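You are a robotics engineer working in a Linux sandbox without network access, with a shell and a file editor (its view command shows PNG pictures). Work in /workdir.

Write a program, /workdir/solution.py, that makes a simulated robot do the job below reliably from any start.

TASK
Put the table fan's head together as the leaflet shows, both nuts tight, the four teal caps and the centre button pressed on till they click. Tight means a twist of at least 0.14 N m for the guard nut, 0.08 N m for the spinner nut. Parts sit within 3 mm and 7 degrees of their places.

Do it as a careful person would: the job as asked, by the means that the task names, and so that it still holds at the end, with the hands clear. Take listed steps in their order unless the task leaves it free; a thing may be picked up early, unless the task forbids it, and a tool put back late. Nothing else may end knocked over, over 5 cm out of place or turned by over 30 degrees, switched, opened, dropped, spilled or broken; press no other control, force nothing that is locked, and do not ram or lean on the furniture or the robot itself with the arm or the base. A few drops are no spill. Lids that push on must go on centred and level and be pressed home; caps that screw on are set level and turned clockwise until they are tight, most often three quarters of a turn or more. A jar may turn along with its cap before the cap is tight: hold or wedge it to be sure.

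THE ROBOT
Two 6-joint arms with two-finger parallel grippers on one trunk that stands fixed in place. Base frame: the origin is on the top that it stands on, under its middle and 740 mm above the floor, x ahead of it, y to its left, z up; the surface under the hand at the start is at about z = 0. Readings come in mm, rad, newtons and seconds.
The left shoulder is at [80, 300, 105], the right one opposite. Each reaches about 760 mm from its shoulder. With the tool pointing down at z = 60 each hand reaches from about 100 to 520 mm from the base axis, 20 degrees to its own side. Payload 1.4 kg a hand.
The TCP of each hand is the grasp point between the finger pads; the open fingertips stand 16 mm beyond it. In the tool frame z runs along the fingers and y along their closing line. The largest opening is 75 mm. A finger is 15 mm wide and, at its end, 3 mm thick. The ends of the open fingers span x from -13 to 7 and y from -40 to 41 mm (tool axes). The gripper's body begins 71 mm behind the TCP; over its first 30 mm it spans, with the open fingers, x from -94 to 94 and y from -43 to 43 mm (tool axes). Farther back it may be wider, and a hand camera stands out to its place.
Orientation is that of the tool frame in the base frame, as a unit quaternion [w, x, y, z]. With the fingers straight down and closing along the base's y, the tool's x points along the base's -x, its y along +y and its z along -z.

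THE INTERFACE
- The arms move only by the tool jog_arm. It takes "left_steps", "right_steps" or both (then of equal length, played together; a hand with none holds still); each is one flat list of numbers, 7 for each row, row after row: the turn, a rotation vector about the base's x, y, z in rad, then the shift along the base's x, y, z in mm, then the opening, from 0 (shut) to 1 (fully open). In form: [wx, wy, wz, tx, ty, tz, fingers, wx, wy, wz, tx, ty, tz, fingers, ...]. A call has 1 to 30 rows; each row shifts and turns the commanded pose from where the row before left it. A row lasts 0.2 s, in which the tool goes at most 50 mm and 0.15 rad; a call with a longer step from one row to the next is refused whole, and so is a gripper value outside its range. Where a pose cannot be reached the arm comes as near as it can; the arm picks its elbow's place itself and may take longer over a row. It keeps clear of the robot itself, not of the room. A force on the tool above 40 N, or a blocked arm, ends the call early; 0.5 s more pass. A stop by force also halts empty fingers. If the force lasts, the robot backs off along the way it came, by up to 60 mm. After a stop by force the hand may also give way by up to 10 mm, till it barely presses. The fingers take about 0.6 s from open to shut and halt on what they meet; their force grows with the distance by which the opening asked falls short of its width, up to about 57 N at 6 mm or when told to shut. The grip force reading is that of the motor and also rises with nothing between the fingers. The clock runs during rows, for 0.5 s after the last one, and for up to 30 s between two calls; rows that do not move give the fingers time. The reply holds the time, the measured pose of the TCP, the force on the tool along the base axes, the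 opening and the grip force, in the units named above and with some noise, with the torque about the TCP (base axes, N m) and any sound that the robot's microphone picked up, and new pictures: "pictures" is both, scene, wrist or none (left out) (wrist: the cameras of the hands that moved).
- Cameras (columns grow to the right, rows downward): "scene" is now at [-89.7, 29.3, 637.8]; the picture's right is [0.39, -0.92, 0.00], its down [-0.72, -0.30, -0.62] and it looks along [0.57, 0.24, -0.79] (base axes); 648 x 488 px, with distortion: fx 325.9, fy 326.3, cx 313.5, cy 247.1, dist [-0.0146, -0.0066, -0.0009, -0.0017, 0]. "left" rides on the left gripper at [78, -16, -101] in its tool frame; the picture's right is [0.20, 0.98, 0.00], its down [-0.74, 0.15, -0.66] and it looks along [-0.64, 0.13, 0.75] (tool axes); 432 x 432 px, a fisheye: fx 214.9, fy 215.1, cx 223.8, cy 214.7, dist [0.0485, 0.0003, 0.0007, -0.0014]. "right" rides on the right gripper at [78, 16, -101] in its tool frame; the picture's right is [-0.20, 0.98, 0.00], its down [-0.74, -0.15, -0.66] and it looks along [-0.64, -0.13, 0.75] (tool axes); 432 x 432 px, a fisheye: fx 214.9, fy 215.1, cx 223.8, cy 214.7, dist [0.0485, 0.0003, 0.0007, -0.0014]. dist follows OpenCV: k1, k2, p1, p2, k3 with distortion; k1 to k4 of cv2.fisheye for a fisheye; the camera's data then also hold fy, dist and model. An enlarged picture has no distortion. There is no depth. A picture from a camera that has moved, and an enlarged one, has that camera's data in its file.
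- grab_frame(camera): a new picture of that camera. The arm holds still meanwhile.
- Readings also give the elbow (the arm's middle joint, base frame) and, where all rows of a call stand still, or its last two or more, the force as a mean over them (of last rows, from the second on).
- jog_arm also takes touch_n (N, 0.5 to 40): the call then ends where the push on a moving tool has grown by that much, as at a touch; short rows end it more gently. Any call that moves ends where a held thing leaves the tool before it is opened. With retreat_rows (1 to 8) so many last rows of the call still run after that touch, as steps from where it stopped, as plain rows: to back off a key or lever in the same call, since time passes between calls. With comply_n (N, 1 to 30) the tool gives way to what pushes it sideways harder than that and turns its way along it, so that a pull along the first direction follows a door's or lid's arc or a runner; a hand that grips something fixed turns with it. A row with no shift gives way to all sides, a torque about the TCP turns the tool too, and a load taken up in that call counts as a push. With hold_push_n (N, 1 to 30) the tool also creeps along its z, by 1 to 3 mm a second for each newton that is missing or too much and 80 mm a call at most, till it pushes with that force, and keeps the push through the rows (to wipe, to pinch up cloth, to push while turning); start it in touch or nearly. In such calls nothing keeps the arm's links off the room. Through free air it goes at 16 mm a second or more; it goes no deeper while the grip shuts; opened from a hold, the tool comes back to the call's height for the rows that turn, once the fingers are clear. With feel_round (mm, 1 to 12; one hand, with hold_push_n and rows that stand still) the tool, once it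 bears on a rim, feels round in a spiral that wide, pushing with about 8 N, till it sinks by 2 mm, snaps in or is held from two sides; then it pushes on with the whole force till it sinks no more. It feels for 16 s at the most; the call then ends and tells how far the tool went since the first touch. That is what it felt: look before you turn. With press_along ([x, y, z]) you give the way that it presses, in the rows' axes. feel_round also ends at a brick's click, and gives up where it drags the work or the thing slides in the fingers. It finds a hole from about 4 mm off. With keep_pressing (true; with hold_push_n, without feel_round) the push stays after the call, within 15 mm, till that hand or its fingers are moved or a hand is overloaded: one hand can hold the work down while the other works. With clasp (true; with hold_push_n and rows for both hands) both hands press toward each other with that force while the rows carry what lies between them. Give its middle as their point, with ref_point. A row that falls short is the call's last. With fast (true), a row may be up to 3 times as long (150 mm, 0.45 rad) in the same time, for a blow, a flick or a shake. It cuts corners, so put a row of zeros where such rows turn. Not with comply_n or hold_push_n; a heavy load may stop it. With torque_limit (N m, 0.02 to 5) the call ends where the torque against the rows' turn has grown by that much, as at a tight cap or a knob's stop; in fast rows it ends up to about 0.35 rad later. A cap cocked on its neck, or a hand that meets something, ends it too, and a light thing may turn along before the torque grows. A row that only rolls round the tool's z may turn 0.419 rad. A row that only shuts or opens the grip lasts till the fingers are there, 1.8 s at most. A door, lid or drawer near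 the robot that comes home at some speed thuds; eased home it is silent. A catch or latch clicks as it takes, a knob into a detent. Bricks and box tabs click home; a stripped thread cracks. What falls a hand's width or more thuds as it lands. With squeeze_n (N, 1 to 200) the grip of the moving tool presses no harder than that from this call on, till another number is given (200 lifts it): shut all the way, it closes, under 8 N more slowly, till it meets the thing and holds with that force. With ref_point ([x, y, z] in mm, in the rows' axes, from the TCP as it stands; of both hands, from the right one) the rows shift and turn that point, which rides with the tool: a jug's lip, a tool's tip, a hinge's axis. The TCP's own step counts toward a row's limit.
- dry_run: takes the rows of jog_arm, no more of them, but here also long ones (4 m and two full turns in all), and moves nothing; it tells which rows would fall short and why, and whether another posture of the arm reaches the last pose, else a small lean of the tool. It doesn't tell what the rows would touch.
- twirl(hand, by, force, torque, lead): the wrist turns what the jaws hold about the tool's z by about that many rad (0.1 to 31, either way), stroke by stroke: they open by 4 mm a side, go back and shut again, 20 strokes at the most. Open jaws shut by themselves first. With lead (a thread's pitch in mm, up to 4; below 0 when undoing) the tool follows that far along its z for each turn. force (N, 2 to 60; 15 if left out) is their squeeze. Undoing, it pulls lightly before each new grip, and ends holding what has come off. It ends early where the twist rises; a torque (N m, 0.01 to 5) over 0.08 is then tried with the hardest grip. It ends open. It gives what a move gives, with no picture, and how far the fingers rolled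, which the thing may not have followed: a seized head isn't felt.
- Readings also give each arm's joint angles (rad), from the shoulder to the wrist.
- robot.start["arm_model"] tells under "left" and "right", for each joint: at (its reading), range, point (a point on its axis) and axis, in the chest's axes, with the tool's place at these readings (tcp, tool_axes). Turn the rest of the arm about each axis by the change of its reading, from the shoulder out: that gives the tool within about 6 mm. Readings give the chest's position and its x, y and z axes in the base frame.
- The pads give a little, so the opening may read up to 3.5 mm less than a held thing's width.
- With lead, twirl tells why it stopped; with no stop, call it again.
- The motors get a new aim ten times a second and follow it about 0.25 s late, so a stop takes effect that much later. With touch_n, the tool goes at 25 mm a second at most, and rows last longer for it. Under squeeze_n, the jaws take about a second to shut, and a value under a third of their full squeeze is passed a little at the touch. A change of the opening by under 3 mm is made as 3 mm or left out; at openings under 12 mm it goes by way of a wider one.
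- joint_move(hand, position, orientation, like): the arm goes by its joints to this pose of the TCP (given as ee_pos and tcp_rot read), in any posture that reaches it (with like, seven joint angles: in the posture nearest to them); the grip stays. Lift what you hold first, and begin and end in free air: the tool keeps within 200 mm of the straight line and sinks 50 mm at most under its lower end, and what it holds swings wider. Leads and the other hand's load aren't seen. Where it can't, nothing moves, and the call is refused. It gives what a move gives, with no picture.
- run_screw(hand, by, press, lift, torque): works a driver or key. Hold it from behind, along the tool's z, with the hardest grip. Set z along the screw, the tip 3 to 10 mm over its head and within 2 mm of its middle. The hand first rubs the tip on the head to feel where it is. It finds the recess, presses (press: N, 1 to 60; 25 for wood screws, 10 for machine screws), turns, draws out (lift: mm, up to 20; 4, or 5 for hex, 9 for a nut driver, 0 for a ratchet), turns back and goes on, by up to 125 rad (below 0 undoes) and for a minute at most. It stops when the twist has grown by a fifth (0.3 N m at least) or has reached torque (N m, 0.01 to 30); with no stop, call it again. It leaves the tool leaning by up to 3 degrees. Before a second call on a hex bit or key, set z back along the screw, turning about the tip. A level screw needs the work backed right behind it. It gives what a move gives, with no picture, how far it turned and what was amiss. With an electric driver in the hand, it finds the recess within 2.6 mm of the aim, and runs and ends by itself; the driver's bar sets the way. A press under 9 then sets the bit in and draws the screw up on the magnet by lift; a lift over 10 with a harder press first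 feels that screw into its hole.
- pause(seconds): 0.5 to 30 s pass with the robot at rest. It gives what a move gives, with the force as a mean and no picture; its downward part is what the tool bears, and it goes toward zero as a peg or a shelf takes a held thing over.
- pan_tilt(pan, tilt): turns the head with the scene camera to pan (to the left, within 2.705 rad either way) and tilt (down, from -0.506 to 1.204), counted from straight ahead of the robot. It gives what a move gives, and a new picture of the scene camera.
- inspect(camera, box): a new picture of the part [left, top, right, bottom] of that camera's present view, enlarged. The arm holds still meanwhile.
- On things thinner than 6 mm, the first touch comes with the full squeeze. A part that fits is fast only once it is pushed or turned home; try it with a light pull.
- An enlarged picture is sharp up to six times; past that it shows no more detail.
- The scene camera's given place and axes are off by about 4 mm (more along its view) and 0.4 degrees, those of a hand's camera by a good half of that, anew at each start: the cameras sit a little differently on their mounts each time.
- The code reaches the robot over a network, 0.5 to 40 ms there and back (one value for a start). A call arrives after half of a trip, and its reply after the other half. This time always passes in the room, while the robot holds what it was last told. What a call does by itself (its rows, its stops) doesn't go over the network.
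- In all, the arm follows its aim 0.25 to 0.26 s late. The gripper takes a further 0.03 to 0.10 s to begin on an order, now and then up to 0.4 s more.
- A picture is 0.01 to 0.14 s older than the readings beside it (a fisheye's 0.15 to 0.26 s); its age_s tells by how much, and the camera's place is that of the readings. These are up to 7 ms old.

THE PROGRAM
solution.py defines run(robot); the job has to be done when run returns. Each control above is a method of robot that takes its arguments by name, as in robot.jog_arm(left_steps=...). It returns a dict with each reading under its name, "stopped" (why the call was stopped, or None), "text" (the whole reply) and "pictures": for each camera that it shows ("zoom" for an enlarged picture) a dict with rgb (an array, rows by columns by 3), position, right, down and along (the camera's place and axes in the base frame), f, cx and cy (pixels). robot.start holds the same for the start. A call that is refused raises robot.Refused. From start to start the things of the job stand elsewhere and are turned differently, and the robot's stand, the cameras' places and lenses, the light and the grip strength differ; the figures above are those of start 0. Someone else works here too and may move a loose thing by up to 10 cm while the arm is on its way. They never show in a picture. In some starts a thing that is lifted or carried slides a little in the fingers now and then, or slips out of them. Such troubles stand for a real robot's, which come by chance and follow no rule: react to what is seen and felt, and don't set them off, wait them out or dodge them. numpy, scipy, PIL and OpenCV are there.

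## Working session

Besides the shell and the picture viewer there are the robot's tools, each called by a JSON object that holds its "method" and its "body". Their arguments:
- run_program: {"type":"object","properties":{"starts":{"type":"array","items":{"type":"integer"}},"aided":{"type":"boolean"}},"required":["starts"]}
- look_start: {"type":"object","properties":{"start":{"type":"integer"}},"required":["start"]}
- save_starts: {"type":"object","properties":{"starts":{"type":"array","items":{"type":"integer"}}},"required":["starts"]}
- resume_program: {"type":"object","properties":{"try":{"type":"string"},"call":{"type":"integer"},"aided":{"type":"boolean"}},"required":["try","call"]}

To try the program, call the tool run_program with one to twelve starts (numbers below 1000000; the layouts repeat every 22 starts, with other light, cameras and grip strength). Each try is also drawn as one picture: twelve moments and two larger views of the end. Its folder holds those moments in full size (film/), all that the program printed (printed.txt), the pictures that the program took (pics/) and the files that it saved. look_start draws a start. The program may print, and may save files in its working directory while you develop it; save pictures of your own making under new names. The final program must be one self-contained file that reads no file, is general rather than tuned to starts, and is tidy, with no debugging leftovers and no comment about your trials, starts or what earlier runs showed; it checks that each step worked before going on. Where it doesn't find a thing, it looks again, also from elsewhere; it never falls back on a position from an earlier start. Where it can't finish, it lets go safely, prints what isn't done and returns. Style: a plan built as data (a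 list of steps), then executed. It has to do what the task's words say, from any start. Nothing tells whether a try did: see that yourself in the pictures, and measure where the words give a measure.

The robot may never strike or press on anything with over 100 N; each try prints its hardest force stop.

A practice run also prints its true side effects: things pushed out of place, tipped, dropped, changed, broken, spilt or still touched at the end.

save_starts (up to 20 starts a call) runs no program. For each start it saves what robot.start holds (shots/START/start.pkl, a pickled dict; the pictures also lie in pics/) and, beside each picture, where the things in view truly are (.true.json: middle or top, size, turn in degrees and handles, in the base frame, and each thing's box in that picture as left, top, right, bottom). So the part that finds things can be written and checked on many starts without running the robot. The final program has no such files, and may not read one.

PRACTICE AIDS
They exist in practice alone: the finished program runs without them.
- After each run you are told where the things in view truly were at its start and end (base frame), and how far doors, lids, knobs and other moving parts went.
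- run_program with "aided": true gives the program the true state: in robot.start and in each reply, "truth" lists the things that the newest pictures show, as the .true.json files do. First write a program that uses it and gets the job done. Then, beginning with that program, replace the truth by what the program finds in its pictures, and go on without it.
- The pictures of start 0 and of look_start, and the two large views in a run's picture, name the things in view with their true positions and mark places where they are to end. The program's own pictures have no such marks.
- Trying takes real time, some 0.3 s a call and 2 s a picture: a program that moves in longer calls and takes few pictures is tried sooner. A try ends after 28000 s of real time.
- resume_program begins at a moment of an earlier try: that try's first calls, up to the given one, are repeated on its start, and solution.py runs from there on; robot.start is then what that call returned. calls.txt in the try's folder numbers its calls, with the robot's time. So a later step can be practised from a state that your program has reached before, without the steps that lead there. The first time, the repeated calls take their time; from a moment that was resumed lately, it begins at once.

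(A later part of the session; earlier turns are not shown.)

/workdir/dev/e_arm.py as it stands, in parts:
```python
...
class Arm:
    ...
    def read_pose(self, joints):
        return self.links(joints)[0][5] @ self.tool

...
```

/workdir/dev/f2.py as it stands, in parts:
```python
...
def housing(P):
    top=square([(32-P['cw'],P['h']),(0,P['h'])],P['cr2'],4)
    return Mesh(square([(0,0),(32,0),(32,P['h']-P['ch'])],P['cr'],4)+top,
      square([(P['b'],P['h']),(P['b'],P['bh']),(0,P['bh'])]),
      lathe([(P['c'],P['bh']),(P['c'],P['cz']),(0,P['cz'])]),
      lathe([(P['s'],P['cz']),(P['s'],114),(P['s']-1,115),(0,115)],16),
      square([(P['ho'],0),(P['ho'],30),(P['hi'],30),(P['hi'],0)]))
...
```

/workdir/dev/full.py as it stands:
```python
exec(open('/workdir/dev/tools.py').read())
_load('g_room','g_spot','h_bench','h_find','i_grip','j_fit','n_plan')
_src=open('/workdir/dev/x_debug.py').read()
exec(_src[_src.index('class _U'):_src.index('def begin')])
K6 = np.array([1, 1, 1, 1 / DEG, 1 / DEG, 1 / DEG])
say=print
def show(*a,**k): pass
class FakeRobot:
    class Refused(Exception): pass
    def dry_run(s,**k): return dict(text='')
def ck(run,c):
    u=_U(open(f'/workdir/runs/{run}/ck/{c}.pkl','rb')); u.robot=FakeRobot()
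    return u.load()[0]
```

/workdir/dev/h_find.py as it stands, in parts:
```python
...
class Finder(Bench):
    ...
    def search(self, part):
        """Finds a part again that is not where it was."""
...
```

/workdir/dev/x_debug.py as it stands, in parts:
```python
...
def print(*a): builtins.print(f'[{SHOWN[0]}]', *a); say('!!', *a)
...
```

```bash
cd /workdir/dev; cat e_arm.py h_find.py
```

```text
# ---------------------------------------------------------------- the arm

class Arm:
    """The left arm's kinematics as read and as they truly are.

    fix holds what the readings miss: the joints' offsets, their sag under gravity, and the seats of the base and the hand.
    """

    SPREAD = np.r_[[0.05] * 6, [1e-6, 0.003, 0.003, 0.02, 0.02, 1e-6], 40, 40, 25, 0.02, 0.02, 0.15, [3] * 3, [0.008] * 3]
    LINK_MASSES = (0, 1.47, 0.98, 0.47, 0.4, 0.8)
    STIFFNESS = np.array([75, 75, 68, 9.6, 9.6, 9.6])

    def __init__(self, start):
        model = start["arm_model"]["left"]
        chest = pose(start["chest position"], rotation_of(start["chest axes"]))
        self.moving = [k for k, (low, high) in enumerate(model["range"]) if high > low]
        self.home, self.limits = np.array(model["at"])[self.moving], np.array(model["range"])[self.moving]
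        self.pivots = carry(chest, np.array(model["point"])[self.moving])
        self.axes = np.array(model["axis"])[self.moving] @ chest[:3, :3].T
        self.axes /= np.linalg.norm(self.axes, axis=1, keepdims=True)
        self.tool = chest @ pose(model["tcp"], rotation_of(model["tool_axes"]))
        self.twists = np.zeros((6, 4, 4))
        for twist, axis, pivot in zip(self.twists, self.axes, self.pivots):
            twist[:3, :3], twist[:3, 3] = skew(axis), np.cross(pivot, axis)
        self.twists_twice = self.twists @ self.twists
        p = self.pivots
        self.mass_centres = np.array([p[0], (p[1] + p[2]) / 2, (p[2] + p[3]) / 2, (p[3] + p[4]) / 2,
                                      p[5] + 20 * self.axes[5], p[5] - 45 * self.axes[5]])
        self.fix, self.base_seat, self.hand_seat, self.sightings = np.zeros(24), np.eye(4), np.eye(4), []

    def links(self, joints):
        """How each link has moved from its home, and the joints' axes and pivots."""
        angle = (joints - self.home)[:, None, None]
        links = np.eye(4) + np.sin(angle) * self.twists + (1 - np.cos(angle)) * self.twists_twice
        for k in range(1, 6):
            links[k] = links[k - 1] @ links[k]
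        turns = links[:, :3, :3]
        return links, (turns @ self.axes[..., None])[..., 0], (turns @ self.pivots[..., None])[..., 0] + links[:, :3, 3]

    def read_pose(self, joints):
        return self.links(joints)[0][5] @ self.tool

    def loads(self, joints):
        """The torque of gravity about each joint, in N m."""
        links, axes, pivots = self.links(joints)
        centres = (links[:, :3, :3] @ self.mass_centres[..., None])[..., 0] + links[:, :3, 3]
        weights = 9.81e-3 * np.array(self.LINK_MASSES)
        levers = np.cumsum((weights[:, None] * centres)[::-1], 0)[::-1] - np.cumsum(weights[::-1])[::-1, None] * pivots
        return axes[:, 1] * levers[:, 0] - axes[:, 0] * levers[:, 1]

    def bend(self, joints):
        return self.fix[:6] + self.fix[6:12] * self.loads(joints)

    def true_pose(self, joints, read=None):
        """Where the tool truly is; read is its pose reading, which is finer than the joints' own."""
        bent = self.read_pose(joints + self.bend(joints))
        if read is not None:
            bent = bent @ inverse(self.read_pose(joints)) @ read
        return self.base_seat @ bent @ self.hand_seat

    def solve(self, goal, joints, margin=0.0):
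        """The joint readings near the given ones that truly put the tool at the goal, or None."""
        aim = inverse(self.base_seat) @ goal @ inverse(self.hand_seat)
        low, high = self.limits.T
        bend, lever = self.bend(joints), np.array([1, 1, 1, 200, 200, 200])
        for attempt in range(30):
            links, axes, pivots = self.links(joints + bend)
            here = links[5] @ self.tool
            miss = gap(aim, here) * lever
            if miss @ miss < 4e-4:
                bend, before = self.bend(joints), bend
                joints = joints + before - bend
                return joints if self.room(joints) >= margin else None
            slope = np.c_[np.cross(axes, here[:3, 3] - pivots), axes] * lever
            step = np.linalg.solve(slope @ slope.T + (1 + 0.02 * miss @ miss) * np.eye(6), slope @ miss)
            joints, before = np.clip(joints + step * min(1, 0.5 / np.abs(step).max()), low, high), joints
            if attempt > 3 and np.abs(joints - before).max() < 1e-4 * math.sqrt(miss @ miss):
                break
        return None

    def strain(self, joints, point, force):
        """How far the joints' aims must lie beyond them for the tool to push with the force (N) at its point."""
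        links, axes, pivots = self.links(joints)
        return np.cross(axes, (carry(links[5] @ self.tool, point) - pivots) / 1000) @ force / self.STIFFNESS

    def room(self, joints):
        return min((joints - self.limits[:, 0]).min(), (self.limits[:, 1] - joints).min())

    def bearing(self, point):
        return math.atan2(point[1] - self.pivots[0, 1], point[0] - self.pivots[0, 0])

    def learn(self, joints, read, fit, known, axes=range(6)):
        """Refines fix by the sighting of a thing whose pose is known in the given ones of its six axes."""
        axes = list(axes)
        spread = np.linalg.inv(fit.information + np.diag([1e-3] * 3 + [10.0] * 3)) + np.diag([0.5] * 3 + [0.002] * 3) ** 2
        weight = np.linalg.inv(np.linalg.cholesky(spread[np.ix_(axes, axes)])) @ np.eye(6)[axes]
        self.sightings.append((joints, read, inverse(self.true_pose(joints, read)) @ fit.at, known, weight))
        for _ in range(3):
            normal, pull = np.diag(self.SPREAD ** -2.0), -self.fix / self.SPREAD ** 2
            for joints, read, seen, known, weight in self.sightings:
                tool = self.true_pose(joints, read)
                thing = tool @ seen
                _, axes, pivots = self.links(joints + self.bend(joints))
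                axes, pivots = axes @ self.base_seat[:3, :3].T, carry(self.base_seat, pivots)
                by_joint = np.c_[np.cross(axes, thing[:3, 3] - pivots), axes].T
                by_base = seat_slope(np.eye(3), thing[:3, 3] - self.base_seat[:3, 3])
                by_hand = seat_slope(tool[:3, :3], thing[:3, 3] - tool[:3, 3])
                slope = weight @ np.c_[by_joint, by_joint * self.loads(joints), by_base, by_hand]
                miss = weight @ gap(known, thing)
                trust = 1 / (1 + miss @ miss / 25) if len(self.sightings) > 6 else 1.0
                normal, pull = normal + trust * slope.T @ slope, pull + trust * slope.T @ miss
            self.fix = self.fix + np.linalg.solve(normal, pull)
            self.base_seat, self.hand_seat = nudged(np.eye(4), self.fix[12:18]), nudged(np.eye(4), self.fix[18:])

    def anchor(self):
        """Moves the true frame so that the arm's base stands in it as it is read; gives that move."""
        move = inverse(upright(self.base_seat[:3, 3] * [1, 1, 0], yaw_of(self.base_seat)))
        self.base_seat = move @ self.base_seat
        return move


def seat_slope(axes, lever):
    """How a pose at the end of the lever follows small shifts and turns along the axes."""
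    return np.block([[axes, -skew(lever) @ axes], [np.zeros((3, 3)), axes]])


# ---------------------------------------------------------------- finding the parts

COUNTS = {REAR_GUARD: 1, FRONT_GUARD: 1, PROPELLER: 1, GUARD_NUT: 1, BUTTON: 1, SPINNER_NUT: 1, CAP: 4, STAND: 1, SPACER: 1}
LOOKOUTS = [(490, -8), (340, -20), (200, -50), (170, -12)]
SPARE_LOOKOUTS = [(340, 2), (470, -22), (420, -35), (270, -35), (180, -70), (180, 15), (490, 3)]
CALIBRATION_STANCES = [(-110, 100, 165, 0, 25), (-10, 0, 160, 0, 35), (0, 0, 145, 40, 35), (0, 0, 145, -40, 35), (0, 0, 180, 0, 50),
                       (-45, 0, 130, 0, 18), (65, -15, 170, 15, 45), (-75, 40, 100, -30, 25), (-60, -50, 130, 35, 28)]
UNCALIBRATED = (10, 10, 10, 0.1, 0.1, 0.1)
DEPTHS = (0, -0.03, 0.03, -0.06, 0.06)


class Finder(Bench):
    """Finds the parts, and the arm's own errors."""

    def __init__(self, robot):
        super().__init__(robot)
        self.bare = np.zeros(GRID.shape[:2], bool)

    def all_of(self, kind):
        return [part for part in self.parts if part.kind is kind]

    def charts(self, lookouts):
        """A chart from each lookout (distance from the arm's base, bearing in degrees) that the hand can get to."""
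        hand = self.hand
        for distance, bearing in lookouts:
            distance = np.clip(distance, 170, 490)
            height, lean = (np.interp(distance, (170, 200, 340, 490), row) for row in ((150, 168, 168, 175), (5, 10, 10, 30)))
            hand.opening = 0.0
            try:
                self.travel(gripping(np.r_[self.arm.pivots[0, :2], height] + distance * heading(bearing * DEG), bearing * DEG, lean * DEG))
            except Trouble as trouble:
                say('lookout', distance, bearing, trouble)
                continue
            chart = Chart(hand.frame(), carry(hand.at, finger_mesh(hand.width).points).reshape(2, -1, 3))
            show(chart.view, [part.screen for part in self.parts], f'lookout {distance:.0f} {bearing:.0f}')
            yield chart

    def find_housing(self):
        for chart in self.charts([(300, -15)] + LOOKOUTS + SPARE_LOOKOUTS):
            for score, place in chart.spots(HOUSING, 3):
                part = Part(HOUSING, pose(place))
                guesses = [at for start in deepened(part.at, chart.view.eye, DEPTHS) for at in turned(start, HOUSING, 12)]
                fit, _ = self.sight(part, 40, UNCALIBRATED, guesses)
                say('housing', f'{score:.2f} {fit.quality:.2f}', place, fit.at[:3, 3], yaw_of(fit.at) / DEG)
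                if fit.quality > LOOKS[HOUSING].trusted:
                    part.at = upright(np.r_[fit.at[:2, 3], BOARD], yaw_of(fit.at))
                    self.housing, self.parts = part, [part]
                    return
        raise Trouble("the housing is not to be seen")

    def find_fingers(self):
        """Corrects the camera's mount by where the fingers show in its pictures; tells whether they did."""
        hand, mesh, sigma = self.hand, finger_mesh(self.hand.width), (3, 3, 3, 1e-5, 1e-5, 1e-5)
        tips = [carry(hand.at, [(x, side * (hand.width / 2 + 3), z) for x in (-20, 7) for z in (-20, 16)]) for side in (-1, 1)]
        both, *each = [hand.zoom(points) for points in (np.vstack(tips), *tips)]
        fit = locate(both, mesh, deepened(hand.at, both.eye, (0, -0.02, 0.02)), 6, sigma)
        fit = refine(each, mesh, fit.at, hand.at, sigma, reaches=(8, 6, 4, 3))
        for view in each: show(view, [(mesh, fit.at)], "fingers", fit)
        say('fingers', f'{fit.quality:.2f}', gap(fit.at, hand.at)[:3])
        if fit.quality > 0.35:
            hand.mount = inverse(fit.at) @ both.camera
        return fit.quality > 0.35

    def calibrate(self):
        """Learns the arm's errors from the housing, seen in several postures."""
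        hand, housing, fingers_found = self.hand, self.housing, False
        out, hand.opening = heading(self.arm.bearing(housing.place)), FULL_OPENING
        for along, beside, height, swing, lean in CALIBRATION_STANCES:
            point = housing.place + along * out + beside * np.cross(UP, out) + height * UP
            try:
                self.travel(gripping(point, self.arm.bearing(point) + swing * DEG, lean * DEG))
            except Trouble as trouble:
                say('stance', trouble)
                continue
            fingers_found = fingers_found or self.find_fingers()
            learnt = len(self.arm.sightings)
            guesses = deepened(housing.at, (hand.at @ hand.mount)[:3, 3], DEPTHS if learnt < 3 else (0,))
            fit, view = self.sight(housing, 6 if learnt >= 3 else 16 if learnt else 30, UNCALIBRATED, guesses)
            say(' cal', f'{fit.quality:.2f}', gap(fit.at, housing.at) * K6)
            if fit.quality > 0.45:
                self.arm.learn(view.joints, view.read, fit, housing.at)
        if len(self.arm.sightings) < 6 or not fingers_found:
            raise Trouble("too few pictures show the housing and the fingers clearly")
        housing.at = self.arm.anchor() @ housing.at

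    def is_taken(self, part):
        """Whether another known thing stands where this one is thought to be."""
        middle = part.ball[0][None]
        for other in self.others(part):
            if {part.kind, other.kind} not in ({BUTTON, STAND}, {SPACER, PEG}):
                rings = other.rings()
                rings = rings[rings[:, 4] < BOARD + 40] * [1, 1, 0, 1, 0, 1] + [0, 0, 0, 0, 0, 30]
                if clearance(middle, rings) < 0.6 * min(part.kind.radius, 20):
                    return True
        return False

    def recognise(self, part, chart, near=None):
        """Looks for the part in the chart, wherever no other known thing stands; tells whether it was found."""
        spots = chart.spots(part.kind)
        if near is not None:
            spots.sort(key=lambda spot: np.linalg.norm(spot[1] - near) / 400 - spot[0])
        tried = 0
        for score, place in spots:
            part.at = pose(place)
            if tried < 3 and not self.is_taken(part):
                tried += 1
                say('spot', part.kind.name, f'{score:.2f}', place)
                if (self.sight_lying(part, 6 + 0.15 * part.kind.radius) or score > 0.5 and self.sight_tipped(part)) and not self.is_taken(part):
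                    return True
        return False

    def sight_tipped(self, part):
        """Finds a small part that lies tipped at about its place; tells whether it did."""
        if part.kind not in (BUTTON, CAP, SPINNER_NUT):
            return False
        middle, centred = part.ball[0], pose(-UP * part.kind.height / 2)
        guesses = [pose(middle, turn(heading(way) * tilt * DEG)) @ centred
                   for tilt in (25, 45, 65, 90) for way in np.arange(12) * 30 * DEG]
        fit, _ = self.sight(part, 14, TIPPED, guesses, level=True)
        say(' tipped', f'{fit.quality:.2f}', fit.count, fit.at[:3, 3], tilt_of(fit.at) / DEG)
        if fit.quality < LOOKS[part.kind].trusted + 0.1 or fit.count < 25:
            return False
        part.at = fit.at
        return True

    def missing(self):
        return [kind for kind, count in COUNTS.items() if len(self.all_of(kind)) < count]

    def survey(self):
        """Finds all the parts, and the bare stretches of the board."""
        for number, chart in enumerate(self.charts(LOOKOUTS + SPARE_LOOKOUTS), 1):
            self.bare |= chart.bare > 0.5
            for kind in self.missing():
                while kind in self.missing() and self.recognise(part := Part(kind, np.eye(4)), chart):
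                    self.parts.append(part)
            if number >= len(LOOKOUTS) and set(self.missing()) <= {STAND}:
                return
        raise Trouble("not to be seen: " + ", ".join(kind.name for kind in self.missing() if kind is not STAND))

    def search(self, part):
        """Finds a part again that is not where it was."""
        last = part.at
        distance, bearing = np.linalg.norm((part.place - self.arm.pivots[0])[:2]), self.arm.bearing(part.place) / DEG
        nearby = [(distance - 30, bearing), (distance - 110, bearing + 12), (distance + 30, bearing - 12)]
        for chart in self.charts(nearby + LOOKOUTS + SPARE_LOOKOUTS):
            if self.recognise(part, chart, last[:3, 3]):
                return
            part.at = last
        raise Trouble(f"the {part.kind.name} is not to be seen")
```

```bash
cd /workdir/runs; for s in 1 2 4 6 8 9 12 13 14 15 18 19; do echo "--- $s"; grep -E '!!|== end' 038_start$s/log.txt | cut -c1-130; done
```

```text
--- 1
[190] !! press cap 1 on: no way to set the cap
[260] !! The fan's head is put together.
[260] == end wall1651 cpu107
--- 2
[129] !! put the propeller on: a pose is out of reach
[157] !! start the spinner nut: a pose is out of reach
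[161] !! start the spinner nut: a pose is out of reach
[175] !! start the spinner nut: a pose is out of reach
[181] !! start the spinner nut: a pose is out of reach
[181] !! start the spinner nut: the arm was stopped: stopped in row 17 (left hand): the arm was blocked
[181] !! start the spinner nut: the arm was stopped: stopped in row 11 (left hand): the held thing left the tool
[182] !! Not done: start the spinner nut; tighten the spinner nut; put the front guard on; press cap 1 on; press cap 2 on; press c
[182] == end wall1016 cpu64
--- 4
[191] !! tighten the spinner nut: the arm was stopped: stopped in row 3 (left hand): the held thing left the tool
[195] !! tighten the spinner nut: the arm was stopped: stopped in row 2 (left hand): the held thing left the tool
[199] !! tighten the spinner nut: the arm was stopped: stopped in row 3 (left hand): the held thing left the tool
[203] !! tighten the spinner nut: the arm was stopped: stopped in row 3 (left hand): the held thing left the tool
[212] !! put the front guard on: no free way for the hand
[212] !! put the front guard on: no free way for the hand
[212] !! put the front guard on: no room on the board for the front guard
[212] !! put the front guard on: no room on the board for the front guard
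[212] !! put the front guard on: no room on the board for the front guard
[212] !! put the front guard on: no room on the board for the front guard
[212] !! take the hand clear: no room on the board for the front guard
[212] !! take the hand clear: no room on the board for the front guard
[212] !! take the hand clear: no room on the board for the front guard
[212] !! take the hand clear: no room on the board for the front guard
[212] !! take the hand clear: no room on the board for the front guard
[212] !! take the hand clear: no room on the board for the front guard
[212] !! Not done: put the front guard on; press cap 1 on; press cap 2 on; press cap 3 on; press cap 4 on; press the centre button
[212] == end wall1373 cpu71
--- 6
[135] !! put the propeller on: a pose is out of reach
[135] !! put the propeller on: no room on the board for the propeller
[135] !! put the propeller on: no room on the board for the propeller
[135] !! put the propeller on: no room on the board for the propeller
[135] !! put the propeller on: no room on the board for the propeller
[135] !! put the propeller on: no room on the board for the propeller
[136] !! Not done: put the propeller on; start the spinner nut; tighten the spinner nut; put the front guard on; press cap 1 on; p
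[136] == end wall725 cpu45
--- 8
[120] !! tighten the guard nut: the arm was stopped: stopped in row 3 (left hand): the held thing left the tool
[181] !! put the front guard on: the arm was stopped: stopped in row 7 (left hand): the held thing left the tool
[202] !! press cap 1 on: no way to set the cap
[257] !! press cap 1 on: the cap does not go on
[257] !! press cap 1 on: no room on the board for the cap
[257] !! press cap 1 on: no room on the board for the cap
[257] !! press cap 1 on: no room on the board for the cap
[257] !! press cap 1 on: no room on the board for the cap
[260] !! Not done: press cap 1 on; press cap 2 on; press cap 3 on; press cap 4 on; press the centre button on
[260] == end wall1751 cpu160
--- 9
[186] !! tighten the spinner nut: the arm was stopped: stopped in row 2 (left hand): the held thing left the tool
[287] !! The fan's head is put together.
[287] == end wall1884 cpu115
--- 12
[211] !! put the front guard on: the arm was stopped: stopped in row 6 (left hand): the held thing left the tool
[247] !! put the front guard on: the front guard does not go on
[247] !! put the front guard on: no room on the board for the front guard
[247] !! put the front guard on: no room on the board for the front guard
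[247] !! put the front guard on: no room on the board for the front guard
[247] !! put the front guard on: no room on the board for the front guard
[247] !! take the hand clear: no room on the board for the front guard
[247] !! take the hand clear: no room on the board for the front guard
[247] !! take the hand clear: no room on the board for the front guard
[247] !! take the hand clear: no room on the board for the front guard
[247] !! take the hand clear: no room on the board for the front guard
[247] !! take the hand clear: no room on the board for the front guard
[247] !! Not done: put the front guard on; press cap 1 on; press cap 2 on; press cap 3 on; press cap 4 on; press the centre button
[247] == end wall1536 cpu84
--- 13
[128] !! put the propeller on: a pose is out of reach
[133] !! put the propeller on: no free way for the hand
[133] !! put the propeller on: no room on the board for the propeller
[133] !! put the propeller on: no room on the board for the propeller
[133] !! put the propeller on: no room on the board for the propeller
[133] !! put the propeller on: no room on the board for the propeller
[133] !! take the hand clear: no room on the board for the propeller
[133] !! take the hand clear: no room on the board for the propeller
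[133] !! take the hand clear: no room on the board for the propeller
[133] !! take the hand clear: no room on the board for the propeller
[133] !! take the hand clear: no room on the board for the propeller
[133] !! take the hand clear: no room on the board for the propeller
[133] !! Not done: put the propeller on; start the spinner nut; tighten the spinner nut; put the front guard on; press cap 1 on; p
[133] == end wall661 cpu43
--- 14
[64] !! put the rear guard on: a pose is out of reach
[130] !! put the rear guard on: the rear guard does not go on
[130] !! put the rear guard on: no room on the board for the rear guard
[130] !! put the rear guard on: no room on the board for the rear guard
[130] !! put the rear guard on: no room on the board for the rear guard
[130] !! put the rear guard on: no room on the board for the rear guard
[130] !! take the hand clear: no room on the board for the rear guard
[130] !! take the hand clear: no room on the board for the rear guard
[130] !! take the hand clear: no room on the board for the rear guard
[130] !! take the hand clear: no room on the board for the rear guard
[130] !! take the hand clear: no room on the board for the rear guard
[130] !! take the hand clear: no room on the board for the rear guard
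[130] !! Not done: put the rear guard on; start the guard nut; tighten the guard nut; put the spacer on; put the propeller on; sta
[130] == end wall542 cpu41
--- 15
[56] !! put the rear guard on: the rear guard has slid in the fingers
[126] !! put the rear guard on: the rear guard does not go on
[126] !! put the rear guard on: no room on the board for the rear guard
[126] !! put the rear guard on: no room on the board for the rear guard
[126] !! put the rear guard on: no room on the board for the rear guard
[126] !! put the rear guard on: no room on the board for the rear guard
[126] !! take the hand clear: no room on the board for the rear guard
[126] !! take the hand clear: no room on the board for the rear guard
[126] !! take the hand clear: no room on the board for the rear guard
[126] !! take the hand clear: no room on the board for the rear guard
[126] !! take the hand clear: no room on the board for the rear guard
[126] !! take the hand clear: no room on the board for the rear guard
[126] !! Not done: put the rear guard on; start the guard nut; tighten the guard nut; put the spacer on; put the propeller on; sta
[126] == end wall443 cpu34
--- 18
[158] !! tighten the spinner nut: the arm was stopped: stopped in row 3 (left hand): the held thing left the tool
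[162] !! tighten the spinner nut: the arm was stopped: stopped in row 3 (left hand): the held thing left the tool
[166] !! tighten the spinner nut: the arm was stopped: stopped in row 3 (left hand): the held thing left the tool
[268] !! The fan's head is put together.
[268] == end wall1907 cpu110
--- 19
[42] !! clear the way for the guards: a pose is out of reach
[150] !! put the propeller on: the propeller does not sit right
[163] !! start the spinner nut: a pose is out of reach
[196] !! tighten the spinner nut: the arm was stopped: stopped in row 3 (left hand): the held thing left the tool
[274] !! press cap 1 on: the cap does not go on
[279] !! press cap 1 on: no way to set the cap
[326] !! press cap 1 on: the cap does not go on
[364] !! press cap 1 on: the cap does not go on
[369] !! press cap 1 on: no way to set the cap
[459] !! The fan's head is put together.
[459] == end wall2944 cpu186
```

```bash
cd /workdir/runs; awk '/== tighten the spinner/{p=1} /== put the front/{p=0} p' 038_start9/log.txt | cut -c1-170 | tail -42
```

```text
[180]  stroke 9 t761 tip [503.91 97.93 126.48] az-79.7 lean30.0 w24.6 g9.6 F [1.09 -0.25 1.41] M [0.06 0.07 -0.02]
[180]  stroke 10 t770 tip [503.93 97.58 123.19] az-80.1 lean29.9 w25.1 g11.5 F [-2.07 0.10 -0.22] M [-0.02 -0.03 -0.01]
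[180]  stroke 11 t779 tip [503.94 97.42 123.83] az-79.9 lean30.4 w25.2 g12.0 F [-1.73 -0.21 -0.09] M [0.03 -0.01 0.00]
[182]  host 0.52 [0.57 -0.62 0.14 0.14 -0.06 0.03]
[182]  on spinner nut 0.70 [-0.42 -0.52 1.24] tilt 0.5 yaw -4.2
[182]  stroke 12 t789 tip [503.62 98.60 124.65] az-80.6 lean30.0 w24.5 g13.4 F [-0.77 -0.19 0.23] M [-0.02 0.06 0.00]
[182]  stroke 13 t799 tip [503.99 97.18 121.39] az-80.1 lean29.9 w24.8 g12.0 F [-0.67 -0.10 -0.18] M [0.02 0.03 0.00]
[182]  stroke 14 t808 tip [503.82 98.09 121.88] az-80.1 lean29.9 w25.2 g12.6 F [-0.38 0.38 0.28] M [-0.02 0.02 0.00]
[182]  stroke 15 t817 tip [503.68 98.12 120.59] az-80.1 lean29.8 w25.2 g9.5 F [-2.12 -0.02 -0.33] M [-0.05 0.06 -0.03]
[184]  host 0.47 [0.37 -0.37 -0.03 0.14 -0.01 -0.02]
[184]  on spinner nut 0.72 [-0.43 -0.18 1.52] tilt 0.4 yaw 15.3
[184]  stroke 16 t827 tip [503.76 98.30 122.95] az-80.0 lean29.9 w24.6 g8.2 F [-1.40 0.57 0.03] M [-0.02 0.02 -0.03]
[184]  stroke 17 t836 tip [503.61 98.41 122.41] az-80.1 lean30.2 w24.9 g11.4 F [-1.09 0.26 0.07] M [0.01 0.06 0.01]
[184]    >> ['stopped in row 9 (left hand): the torque grew by the amount asked; the commanded pose is now the measured one']
[184]  stroke 18 t844 tip [503.20 99.17 121.65] az-22.5 lean29.7 w24.6 g9.9 F [0.60 -0.40 0.50] M [-0.04 -0.01 -0.03]
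[186]  host 0.51 [0.58 -0.02 0.31 0.03 -0.00 0.03]
[186]  on spinner nut 0.71 [-0.18 -0.82 0.67] tilt 0.4 yaw 4.3
[186]   twist 4 3.1 [0.06 0.10 0.11] 24.4
[186]   twist 8 6.9 [0.13 0.00 0.17] 24.4
[186]   twist 12 10.2 [0.15 0.10 0.32] 24.5
[186]   twist 16 14.2 [0.03 0.01 0.22] 24.6
[186]   twist 20 18.8 [0.08 0.00 0.18] 24.2
[186]   twist 24 22.8 [-0.01 0.02 0.05] 23.9
[186]   twist 28 26.6 [0.05 0.04 0.21] 23.8
[186]   twist 32 30.4 [0.03 -0.06 0.17] 23.8
[186]   twist 36 34.6 [0.04 -0.09 0.18] 23.1
[186]   twist 40 39.3 [0.02 -0.03 -0.05] 21.7
[186]   twist 44 43.4 [0.12 -0.06 0.07] 21.0
[186]   twist 48 47.2 [0.02 -0.03 0.09] 20.2
[186]    >> ['stopped in row 2 (left hand): the held thing left the tool; the commanded pose is now the measured one']
[186] !! tighten the spinner nut: the arm was stopped: stopped in row 2 (left hand): the held thing left the tool
[186] == tighten the spinner nut call 579 t865 wall1175 cpu58
[188]  host 0.47 [0.22 -0.54 -0.18 0.07 -0.04 -0.01]
[188]  on spinner nut 0.72 [0.25 0.07 0.44] tilt 0.2 yaw -1.4
[188]    >> ['stopped in row 4 (left hand): the torque grew by the amount asked; the commanded pose is now the measured one']
[188]  stroke 0 t882 tip [505.46 100.10 124.25] az25.9 lean30.9 w24.6 g8.9 F [-0.40 1.30 0.00] M [-0.04 -0.02 -0.01]
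[190]  host 0.45 [0.19 -0.44 -0.07 0.17 -0.03 0.06]
[190]  on spinner nut 0.76 [0.33 0.21 0.28] tilt 0.3 yaw -1.8
[190]   twist 4 2.5 [0.09 0.07 0.18] 24.1
[190]   twist 8 5.7 [-0.06 -0.09 0.22] 24.4
[190]   twist 12 9.9 [0.16 0.08 0.32] 24.5
[190]   twist 16 14.0 [-0.03 0.06 0.23] 24.6
```

```bash
cd /workdir/runs; for s in 1 2 4 6 8 9 12 13 18 19; do echo "--- $s"; grep -E 'twist|== tighten|!! tighten' 038_start$s/log.txt | python3 -c "
import sys,re
out=''
for l in sys.stdin:
    if '==' in l: 
        out+='\n'+('G ' if 'guard' in l else 'S ')
    elif '!!' in l: out+=' LEFT'
    else:
        m=re.search(r'twist (\d+) (\S+) \[(\S+) (\S+) (\S+)\] (\S+)',l)
        out+=(' |' if m.group(1)=='4' else '')+f' {int(float(m.group(5))*100)}'
print(out.strip())
"; done
```

```text
--- 1
G  | 10 18 31 40 33 54 49
S  | 7 15 35 41
--- 2
G  | 11 7 21 22 40 46
--- 4
G  | 20 18 34 32 38 50
S  | 2 8 9 22 18 20 13 8 24 12 LEFT
S  | 13 3 14 25 15 -1 0 7 LEFT
S  | 7 7 18 18 16 -2 5 -1 LEFT
S  | 11 7 14 15 20 -6 5 6 LEFT
S  | 20 11 5 11 32 31
--- 6
G  | 12 15 25 22 16 32 30 41 54
--- 8
G  | 11 6 21 25 23 23 10 21 24 25 27 2 7 8 LEFT
G  | 11 28 39 40
S  | 14 2 10 19 34 24
--- 9
G  | 12 16 22 41 44
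S  | 11 17 32 22 18 5 21 17 18 -5 7 9 LEFT
S  | 18 22 32 23
--- 12
G  | 18 15 20 26 41 40
S  | 0 5 2 19 11 28 28
--- 13
G  | 9 17 31 39 44
--- 18
G  | 9 15 30 42 38
S  | 2 19 8 15 21 22 23 15 13 17 27 12 25 -2 8 9 LEFT
S  | 21 8 13 10 6 28 17 7 8 19 15 LEFT
S  | 20 11 12 18 25 17 -2 14 10 LEFT
S  | 26 22 13 13 20 33 31
--- 19
G  | 23 15 28 32 33 41 45
S  | 8 15 27 15 14 32 17 19 9 12 19 LEFT
S  | 28 30
```

```bash
cd /workdir/runs; ls 038_start9; tail -40 038_start9/printed.txt | cut -c1-250; ls 038_start9/film | head -20
```

```text
calls.txt
ck
dbg
film
film.png
log.txt
pics
printed.txt
solution.py
[186] tighten the spinner nut: the arm was stopped: stopped in row 2 (left hand): the held thing left the tool
[287] The fan's head is put together.
00_0s.png
01_45s.png
02_80s.png
03_139s.png
04_216s.png
05_300s.png
06_478s.png
07_621s.png
08_770s.png
09_950s.png
10_1112s.png
11_1309s.png
```

```bash
cd /workdir/runs; awk '/== put the propeller/{p=1} p' 038_start2/log.txt | grep -v ' host' | cut -c1-150 | head -90
```

```text
[127] == put the propeller on call 383 t517 wall698 cpu42
[127] way propeller merit 34.0 [-3.93 33.00]
[129]  lying propeller 0.85 319 [660.26 259.60 10.47] [3.25 0.59 -2.21 0.21 0.24 0.03]
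[129] !! put the propeller on: a pose is out of reach
[129] == put the propeller on call 389 t523 wall702 cpu42
[129] way propeller merit 32.8 [-3.85 37.00]
[131]  lying propeller 0.83 324 [661.53 260.35 10.75] [1.27 0.75 0.28 0.13 0.29 -0.03]
[133]  lying propeller 0.83 386 [661.56 260.54 10.38] [0.03 0.19 -0.36 0.16 0.24 0.09]
[133]  down t536 tip [661.80 260.84 22.69] az-3.6 lean37.0 w43.9 g0.1 F [-0.40 0.10 -0.80] M [0.00 -0.01 0.00]
[133]  shut t537 tip [662.12 260.65 21.67] az-3.8 lean37.2 w28.4 g37.0 F [1.22 -0.15 0.79] M [0.00 0.02 -0.01]
[134]  held 0.80 [-0.26 0.45 -0.56 0.23 0.19 0.05] 28.4
[135]  held 0.79 [0.13 0.00 -0.04 -0.02 -0.05 0.09] 28.4
[136]  miss [0.93 0.91 6.61 0.12 -0.57 -0.00]
[137]  held 0.77 [-0.00 -0.00 0.00 0.00 -0.00 0.03] 28.4
[138]  miss [-0.21 -0.01 3.66 -0.08 0.59 0.00]
[138]  entered t557 tip [521.75 89.34 123.13] az-24.3 lean36.4 w28.4 g35.7 F [-0.07 0.04 -0.98] M [-0.01 -0.04 0.02]
[138]  lowered t562 tip [522.80 89.99 109.20] az-24.4 lean37.6 w28.4 g37.0 F [-0.22 0.02 1.35] M [0.00 0.01 0.02]
[139]  held 0.76 [0.03 -0.03 -0.06 0.03 0.02 0.06] 28.4
[140]  over [-0.65 -0.14 0.03]
[140]  open t565 tip [522.89 90.62 110.20] az-24.3 lean38.0 w44.3 g0.0 F [0.75 -0.11 0.54] M [0.00 0.02 0.01]
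[142]  on propeller 0.80 [-0.85 0.73 0.91] tilt 0.5 yaw 18.9
[142] == start the spinner nut call 430 t566 wall760 cpu46
[142] way spinner nut merit 32.6 [-21.20 30.00]
[144]  lying spinner nut 0.80 311 [383.36 174.20 12.08] [-0.69 -0.18 -0.56 0.08 0.14 -0.10]
[146]  lying spinner nut 0.78 435 [384.38 173.48 11.50] [1.03 -0.71 -0.58 -0.00 0.24 -0.06]
[146]  down t575 tip [384.16 173.80 15.23] az-21.3 lean30.0 w39.2 g0.1 F [-0.70 1.00 0.70] M [0.02 0.03 0.01]
[146]  shut t576 tip [384.80 174.63 13.91] az-21.0 lean29.9 w24.8 g29.4 F [-0.01 -0.21 0.27] M [-0.05 0.04 0.00]
[147]  held 0.75 [0.69 1.42 0.24 0.15 0.24 -0.12] 24.8
[148]  held 0.70 [0.26 0.03 -0.17 0.03 0.02 0.21] 24.8
[149]  miss [-2.08 3.41 7.47 0.19 0.30 0.00]
[150]  held 0.68 [-0.04 0.00 0.01 -0.03 0.01 0.00] 24.8
[151]  miss [0.30 -0.64 6.68 0.01 -0.20 -0.00]
[152]  held 0.68 [-0.01 -0.00 -0.00 -0.02 0.02 0.02] 24.8
[153]  miss [-0.13 -1.25 3.91 -0.21 -0.10 0.00]
[154]  held 0.67 [0.00 0.00 -0.00 0.03 -0.01 0.08] 24.8
[155]  miss [0.10 -0.43 2.91 0.20 0.02 -0.00]
[155]  entered t609 tip [522.70 91.69 125.61] az5.5 lean30.1 w24.8 g29.5 F [-1.84 0.53 1.43] M [-0.11 -0.08 0.01]
[156]  held 0.67 [-0.13 -0.02 0.03 0.07 0.56 0.26] 24.8
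[157]  over [0.32 0.02 5.83]
[157]  started t613 tip [511.06 95.63 104.78] az-73.0 lean27.3 w24.8 g29.1 F [2.20 -0.70 2.20] M [-0.01 -0.05 0.00]
[157] !! start the spinner nut: a pose is out of reach
[157] == start the spinner nut call 470 t613 wall823 cpu51
[158]  held 0.68 [0.59 0.14 -0.23 1.05 -4.53 3.35] 24.5
[159]  miss [-1.33 3.35 4.14 1.35 -4.21 -0.00]
[160]  held 0.66 [-0.06 -0.02 0.03 -0.01 -0.04 0.30] 24.5
[161]  miss [-5.31 0.67 3.18 0.16 -0.65 -0.00]
[161] !! start the spinner nut: a pose is out of reach
[161] == start the spinner nut call 487 t633 wall850 cpu53
[161] aside spinner nut [522.28 91.48 131.40] [428.00 220.00 11.00]
[162]  held 0.70 [0.10 0.03 -0.05 -0.03 -0.03 0.00] 24.5
[162]  put t645 tip [426.11 220.20 13.80] az2.6 lean26.2 w24.5 g28.0 F [-1.00 -0.30 1.20] M [0.00 0.00 -0.01]
[162]  open t646 tip [425.63 219.88 12.80] az2.6 lean26.0 w38.5 g0.0 F [-0.78 0.31 1.11] M [0.00 0.02 0.01]
[164]  lying spinner nut 0.79 380 [425.88 219.90 12.41] [-0.94 -0.75 1.23 0.01 0.46 0.06]
[164] way spinner nut merit 32.2 [2.64 30.00]
[166]  lying spinner nut 0.82 314 [425.54 220.01 11.95] [-0.34 0.11 -0.46 -0.00 0.19 0.02]
[168]  lying spinner nut 0.78 440 [426.29 219.89 11.47] [0.75 -0.12 -0.48 -0.06 0.37 0.08]
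[168]  down t665 tip [426.13 220.51 14.39] az2.6 lean30.1 w38.5 g0.1 F [-1.40 0.00 -0.20] M [-0.02 0.00 0.01]
[168]  shut t666 tip [426.78 220.57 14.59] az2.8 lean30.1 w24.5 g29.4 F [-0.42 -0.01 -0.17] M [0.05 0.00 0.03]
[169]  held 0.65 [0.67 1.17 0.25 0.87 0.18 0.05] 24.5
[170]  held 0.70 [-0.14 -0.05 0.04 -0.15 0.21 -0.02] 24.5
[171]  miss [-0.42 -0.42 8.71 -0.05 0.01 0.00]
[172]  held 0.71 [-0.01 0.00 0.01 0.01 -0.03 -0.05] 24.5
[173]  miss [0.61 0.07 1.16 0.06 -0.10 -0.00]
[173]  entered t686 tip [522.04 90.36 126.57] az5.7 lean30.5 w24.5 g29.5 F [1.28 -0.69 3.00] M [0.08 0.05 -0.02]
[174]  held 0.69 [-0.13 -0.03 0.01 -0.09 0.71 0.45] 24.5
[175]  over [0.08 -0.02 5.95]
[175]  started t689 tip [509.97 96.36 101.84] az-72.8 lean26.6 w24.5 g29.8 F [-1.50 -0.80 -2.20] M [0.02 0.01 0.02]
[175] !! start the spinner nut: a pose is out of reach
[175] == start the spinner nut call 535 t689 wall924 cpu58
[176]  held 0.68 [0.59 0.05 -0.35 0.07 -3.38 3.69] 24.5
[177]  miss [-0.32 0.29 7.95 -0.41 -3.30 -0.01]
[178]  held 0.66 [0.08 0.03 -0.03 0.10 -0.07 0.47] 24.5
[179]  miss [-0.08 -0.61 1.77 0.19 0.11 0.00]
[179]  entered t711 tip [522.24 90.92 126.83] az5.7 lean27.9 w24.5 g28.0 F [0.80 -0.18 3.29] M [-0.01 0.00 -0.01]
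[180]  held 0.64 [-0.24 -0.06 0.10 -0.05 0.88 0.43] 24.5
[181]  over [0.07 0.12 5.94]
[181]  started t715 tip [509.02 96.00 101.99] az-65.7 lean23.2 w24.5 g27.9 F [0.90 -0.60 0.50] M [-0.01 -0.11 0.02]
[181] !! start the spinner nut: a pose is out of reach
[181] == start the spinner nut call 558 t715 wall976 cpu61
[181] aside spinner nut [522.42 91.33 123.70] [428.00 220.00 11.00]
[181]    >> ['stops so far: 1', 'stopped in row 17 (left hand): the arm was blocked; the commanded pose is now the measured one']
[181] !! start the spinner nut: the arm was stopped: stopped in row 17 (left hand): the arm was blocked
[181] == start the spinner nut call 565 t725 wall999 cpu62
[181]    >> ['stops so far: 1']
[181]    >> ['stops so far: 1']
[181] aside spinner nut [522.42 91.33 123.70] [428.00 220.00 11.00]
[181]    >> ['stops so far: 1', 'stopped in row 11 (left hand): the held thing left the tool; the commanded pose is now the measured one']
[181] !! start the spinner nut: the arm was stopped: stopped in row 11 (left hand): the held thing left the tool
[181] == take the hand clear call 570 t732 wall1012 cpu64
[181]    >> ['stops so far: 1']
```

```bash
cd /workdir/dev; cat d_parts.py
```

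```text
# ---------------------------------------------------------------- the parts, each about the middle of its foot

WHITE, BLACK = (1, 1, 1), (-1, -1, -1)
PEG_SHOULDER, REAR_GUARD_FOOT, FRONT_GUARD_FOOT = 8.0, 62.0, 34.0
PIN_CIRCLE = 91.0
PIN_PLACES = [PIN_CIRCLE * heading((k + 0.5) * math.pi / 2) for k in range(4)]
BLADE = np.array([(14.1, -4.9, 3.0), (39.4, -17.5, 1.4), (54.2, -16.5, 2.4), (63.4, -6.4, 4.8), (66.1, 12.7, 8.5),
                  (59.9, 29.9, 12.6), (48.7, 41.0, 15.5), (38.4, 41.7, 16.8), (29.4, 32.2, 15.8), (21.3, 17.8, 13.5),
                  (12.8, 8.6, 11.1)])
BANDS = list(zip((22, 40, 52, 60, 66, 71, 75, 78), (40, 52, 60, 66, 71, 75, 78, 80)))


def dome(radius, hub, depth):
    """How far a guard's wires lie off its rim."""
    return depth * math.sqrt(1 - (max(radius - hub, 0) / (80 - hub)) ** 2)


def housing_mesh():
    body = square([(0, 0), (32, 0), (32, 59)], 11.7, 4) + square([(29.5, 62), (0, 62)], 11.5, 4)
    return Mesh(body, square([(12, 62), (12, 64.5), (0, 64.5)]), lathe([(10, 64.5), (10, 77), (0, 77)]),
                lathe([(3, 77), (3, 114), (2, 115), (0, 115)], 16), square([(44.5, 0), (44.5, 30), (32.3, 30), (32.3, 0)]))


def rim(foot, top):
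    return lathe([(79, foot), (81, foot), (81, top), (79, top), (79, foot)], 32)


def posts(shoulder):
    return [lathe([(0, 31), (8, 31), (8, shoulder), (3, shoulder), (3, 47), (2, 48), (0, 48)], 16, at) for at in PIN_PLACES]


def hub(foot):
    return lathe([(r, foot + z) for r, z in ((6.2, 0), (22, 0), (22, 8), (21, 9), (7.2, 9), (6.2, 8), (6.2, 0))])


def rear_guard_mesh():
    plate = lathe([(27, 0), (27, 3)])
    hole = [np.c_[12.4 * ring[:, :2] / np.abs(ring[:, :2]).max(1, keepdims=True), ring[:, 2]] for ring in plate]
    return Mesh(rim(24, 34), [hole[0], *plate, hole[1], hole[0]], *posts(34), tone=WHITE)


def front_guard_mesh():
    eyes = [lathe([(3.4, 0), (8, 0), (8, 3), (3.4, 3), (3.4, 0)], 16, at) for at in PIN_PLACES]
    return Mesh(rim(0, 10), hub(33), *eyes, tone=WHITE)


def propeller_mesh():
    middle, thick = np.tile(BLADE.mean(0), (len(BLADE), 1)), 1.6 * UP
    blades = [[carry(upright((0, 0, 0), k * 120 * DEG), ring) for ring in (middle - thick, BLADE - thick, BLADE, middle)]
              for k in range(3)]
    return Mesh(lathe([(3.2, 0), (15, 0), (15, 19.2), (14.2, 20), (3.2, 20), (3.2, 0)]), *blades, tone=(-1, 0, 1))


def finger_mesh(width):
    """Both fingers in the tool's frame, from sections (z, least and greatest x, inner and outer y)."""
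    sections = [(-58, -95, 8.7, 2.9, 2.9), (-58, -95, 8.7, 2.9, 25), (-28, -40.6, 8.2, 1.4, 13.2), (-12.8, -27.5, 8, 0, 7.2),
                (15, -5.4, 7.5, 0, 2.8), (16, -4, 6.7, 0.1, 2.3), (16, 0, 0, 1, 1)]
    rings = np.array([[(x0, y0, z), (x1, y0, z), (x1, y1, z), (x0, y1, z)] for z, x0, x1, y0, y1 in sections]) + [0, width / 2, 0]
    return Mesh(rings, rings[:, ::-1] * [1, -1, 1], tone=BLACK)


class Kind:
    """A sort of part. Its bulk is a list of upright rings (x, y, inner and outer radius, foot, top); it looks alike
    again after a turn by period."""

    def __init__(self, name, mesh, bulk, period=None):
        self.name, self.mesh, self.bulk, self.period = name, mesh, np.array(bulk, float), period
        self.height = self.bulk[:, 5].max()
        self.radius = (np.hypot(*self.bulk[:, :2].T) + self.bulk[:, 3]).max()


HOUSING = Kind("housing", housing_mesh(),
               [(0, 0, 0, 45, 0, 30), *[(x, y, 0, 15, 0, 30) for x in (-33, 33) for y in (-33, 33)], (0, 0, 0, 41, 0, 62),
                (0, 0, 0, 10, 0, 77), (0, 0, 0, 3, 0, 115)], 90 * DEG)
REAR_GUARD = Kind("rear guard", rear_guard_mesh(),
                  [(0, 0, 0, 27, 0, 3), *[(0, 0, inner, outer, 23 - dome(inner, 27, 22), 25 - dome(outer, 27, 22)) for inner, outer in BANDS],
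                   (0, 0, 79, 81, 24, 34), *[(*at[:2], 0, 8, 30, 34) for at in PIN_PLACES],
                   *[(*at[:2], 0, 3, 34, 48) for at in PIN_PLACES]], 90 * DEG)
FRONT_GUARD = Kind("front guard", front_guard_mesh(),
                   [(0, 0, 0, 22, 33, 42), *[(0, 0, 0, outer, 0, 11 + dome((inner + outer) / 2, 22, 26)) for inner, outer in BANDS],
                    (0, 0, 0, 81, 0, 10), *[(*at[:2], 0, 8, 0, 3) for at in PIN_PLACES]], 90 * DEG)
CAGE = Kind("cage", Mesh(rim(24, 44), hub(67), *posts(37), tone=WHITE),
            np.vstack([REAR_GUARD.bulk, FRONT_GUARD.bulk + np.array([0, 0, 0, 0, 1, 1]) * FRONT_GUARD_FOOT]), 90 * DEG)
PROPELLER = Kind("propeller", propeller_mesh(),
                 [(0, 0, 0, 15, 0, 20), *[(*carry(upright((0, 0, 0), k * 120 * DEG), (x, y, 0))[:2], 0, r, 0, top)
                                         for k in range(3) for x, y, r, top in ((45, 25, 18, 17), (48, 0, 19, 10), (22, 5, 11, 13))]],
                 120 * DEG)
GUARD_NUT = Kind("guard nut", Mesh(lobed([(10.6, 0, 0), (19.1, 1.4, 0), (20, 1.4, 0.9), (20, 1.4, 11.1), (19.1, 1.4, 12), (10.6, 0, 12), (10.6, 0, 0)]),
                                   tone=(1, 0.3, 1)), [(0, 0, 10, 20, 0, 12)], 36 * DEG)
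SPINNER_NUT = Kind("spinner nut", Mesh(lobed([(0, 0, 0), (13, 1, 0), (13, 1, 8.8), (12.4, 0, 8.81), (12.4, 0, 12.9), (8.4, 0, 17), (0, 0, 17)]),
                                       tone=(1, 0, -1)), [(0, 0, 0, 13, 0, 17)], 36 * DEG)
SPACER = Kind("spacer", Mesh(lathe([(3.3, 0), (7.5, 0), (7.5, 10), (4.1, 10), (3.3, 9.2), (3.3, 0)]), tone=BLACK), [(0, 0, 0, 7.5, 0, 10)])
CAP = Kind("cap", Mesh(lathe([(0, 0), (7.5, 0), (7.5, 13), (6.5, 14), (0, 14)]), tone=(-1, 0.5, 0.5)), [(0, 0, 0, 7.5, 0, 14)])
BUTTON = Kind("button", Mesh(lathe([(0, 0), (6, 0), (6, 5.4), (17, 5.4), (17, 12), (15, 14), (0, 14)], 32), tone=(1, 0.5, -1)),
              [(0, 0, 0, 17, 0, 14)])
STAND = Kind("ring stand", Mesh(lathe([(6.5, 0), (13, 0), (13, 8), (6.5, 8), (6.5, 0)]), tone=(1, 0.3, -0.5)), [(0, 0, 0, 13, 0, 8)])
PEG = Kind("peg", Mesh(lathe([(0, 0), (6, 0), (6, 8), (0, 8)])), [(0, 0, 0, 6, 0, 8), (0, 0, 0, 3, 0, 16)])
```

```bash
cd /workdir/dev; cat > /tmp/a.py <<'E'
exec(open('/workdir/dev/full.py').read())
np.set_printoptions(precision=2,suppress=True,linewidth=200)
for c in (389,470,487,535,558):
    b=ck('038_start2',c); h=b.hand
    print(c,h.joints,'aim',h.aim,'tip',h.tip,'read',h.read[:3,3], 'model read',b.arm.read_pose(h.joints)[:3,3])
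print(b.arm.limits.T, b.arm.fix, b.housing.place)
E
python /tmp/a.py; sed -n '466,472p' /workdir/runs/038_start2/calls.txt | cut -c1-300
```

```text
389 [ 0.04  0.91  0.81  0.83  1.52 -0.09] aim [ 0.04  0.91  0.81  0.83  1.52 -0.09] tip [655.38 258.6   61.21] read [636.4 274.6  68. ] model read [636.41 274.84  67.95]
470 [ 0.31  0.93  0.49  1.55  1.1  -0.95] aim [ 0.31  0.93  0.46  1.53  1.12 -0.95] tip [511.06  95.63 104.78] read [503.9 109.7 118.8] model read [503.93 109.94 118.76]
487 [0.42 0.87 0.5  1.46 1.74 0.42] aim [0.42 0.88 0.48 1.47 1.74 0.42] tip [521.7   91.02 133.96] read [508.4 109.5 143.5] model read [508.33 109.67 143.53]
535 [ 0.32  0.96  0.44  1.58  1.11 -0.94] aim [ 0.32  0.92  0.49  1.52  1.11 -0.95] tip [509.97  96.36 101.84] read [503.  110.3 116.1] model read [503.18 110.34 116.03]
558 [ 0.34  0.99  0.37  1.6   1.19 -0.81] aim [ 0.33  0.92  0.47  1.51  1.19 -0.81] tip [509.02  96.   101.99] read [502.  110.1 115.9] model read [502.01 110.04 115.79]
[[-2.58 -1.54  0.03 -1.54  0.03 -2.06]
 [ 3.02  2.06  3.05  1.54  3.11  2.06]] [  0.03  -0.02  -0.03  -0.06   0.06   0.09   0.     0.     0.     0.     0.     0.   -47.18  34.41  -3.57  -0.    -0.    -0.07  -1.42  -1.4   -1.24   0.01   0.    -0.  ] [521.79  90.43  11.  ]
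466 606.9 s jog_arm
467 609.4 s jog_arm
468 609.5 s inspect
469 609.5 s inspect
470 613.1 s jog_arm
471 614.1 s pause
472 615.1 s pause
```

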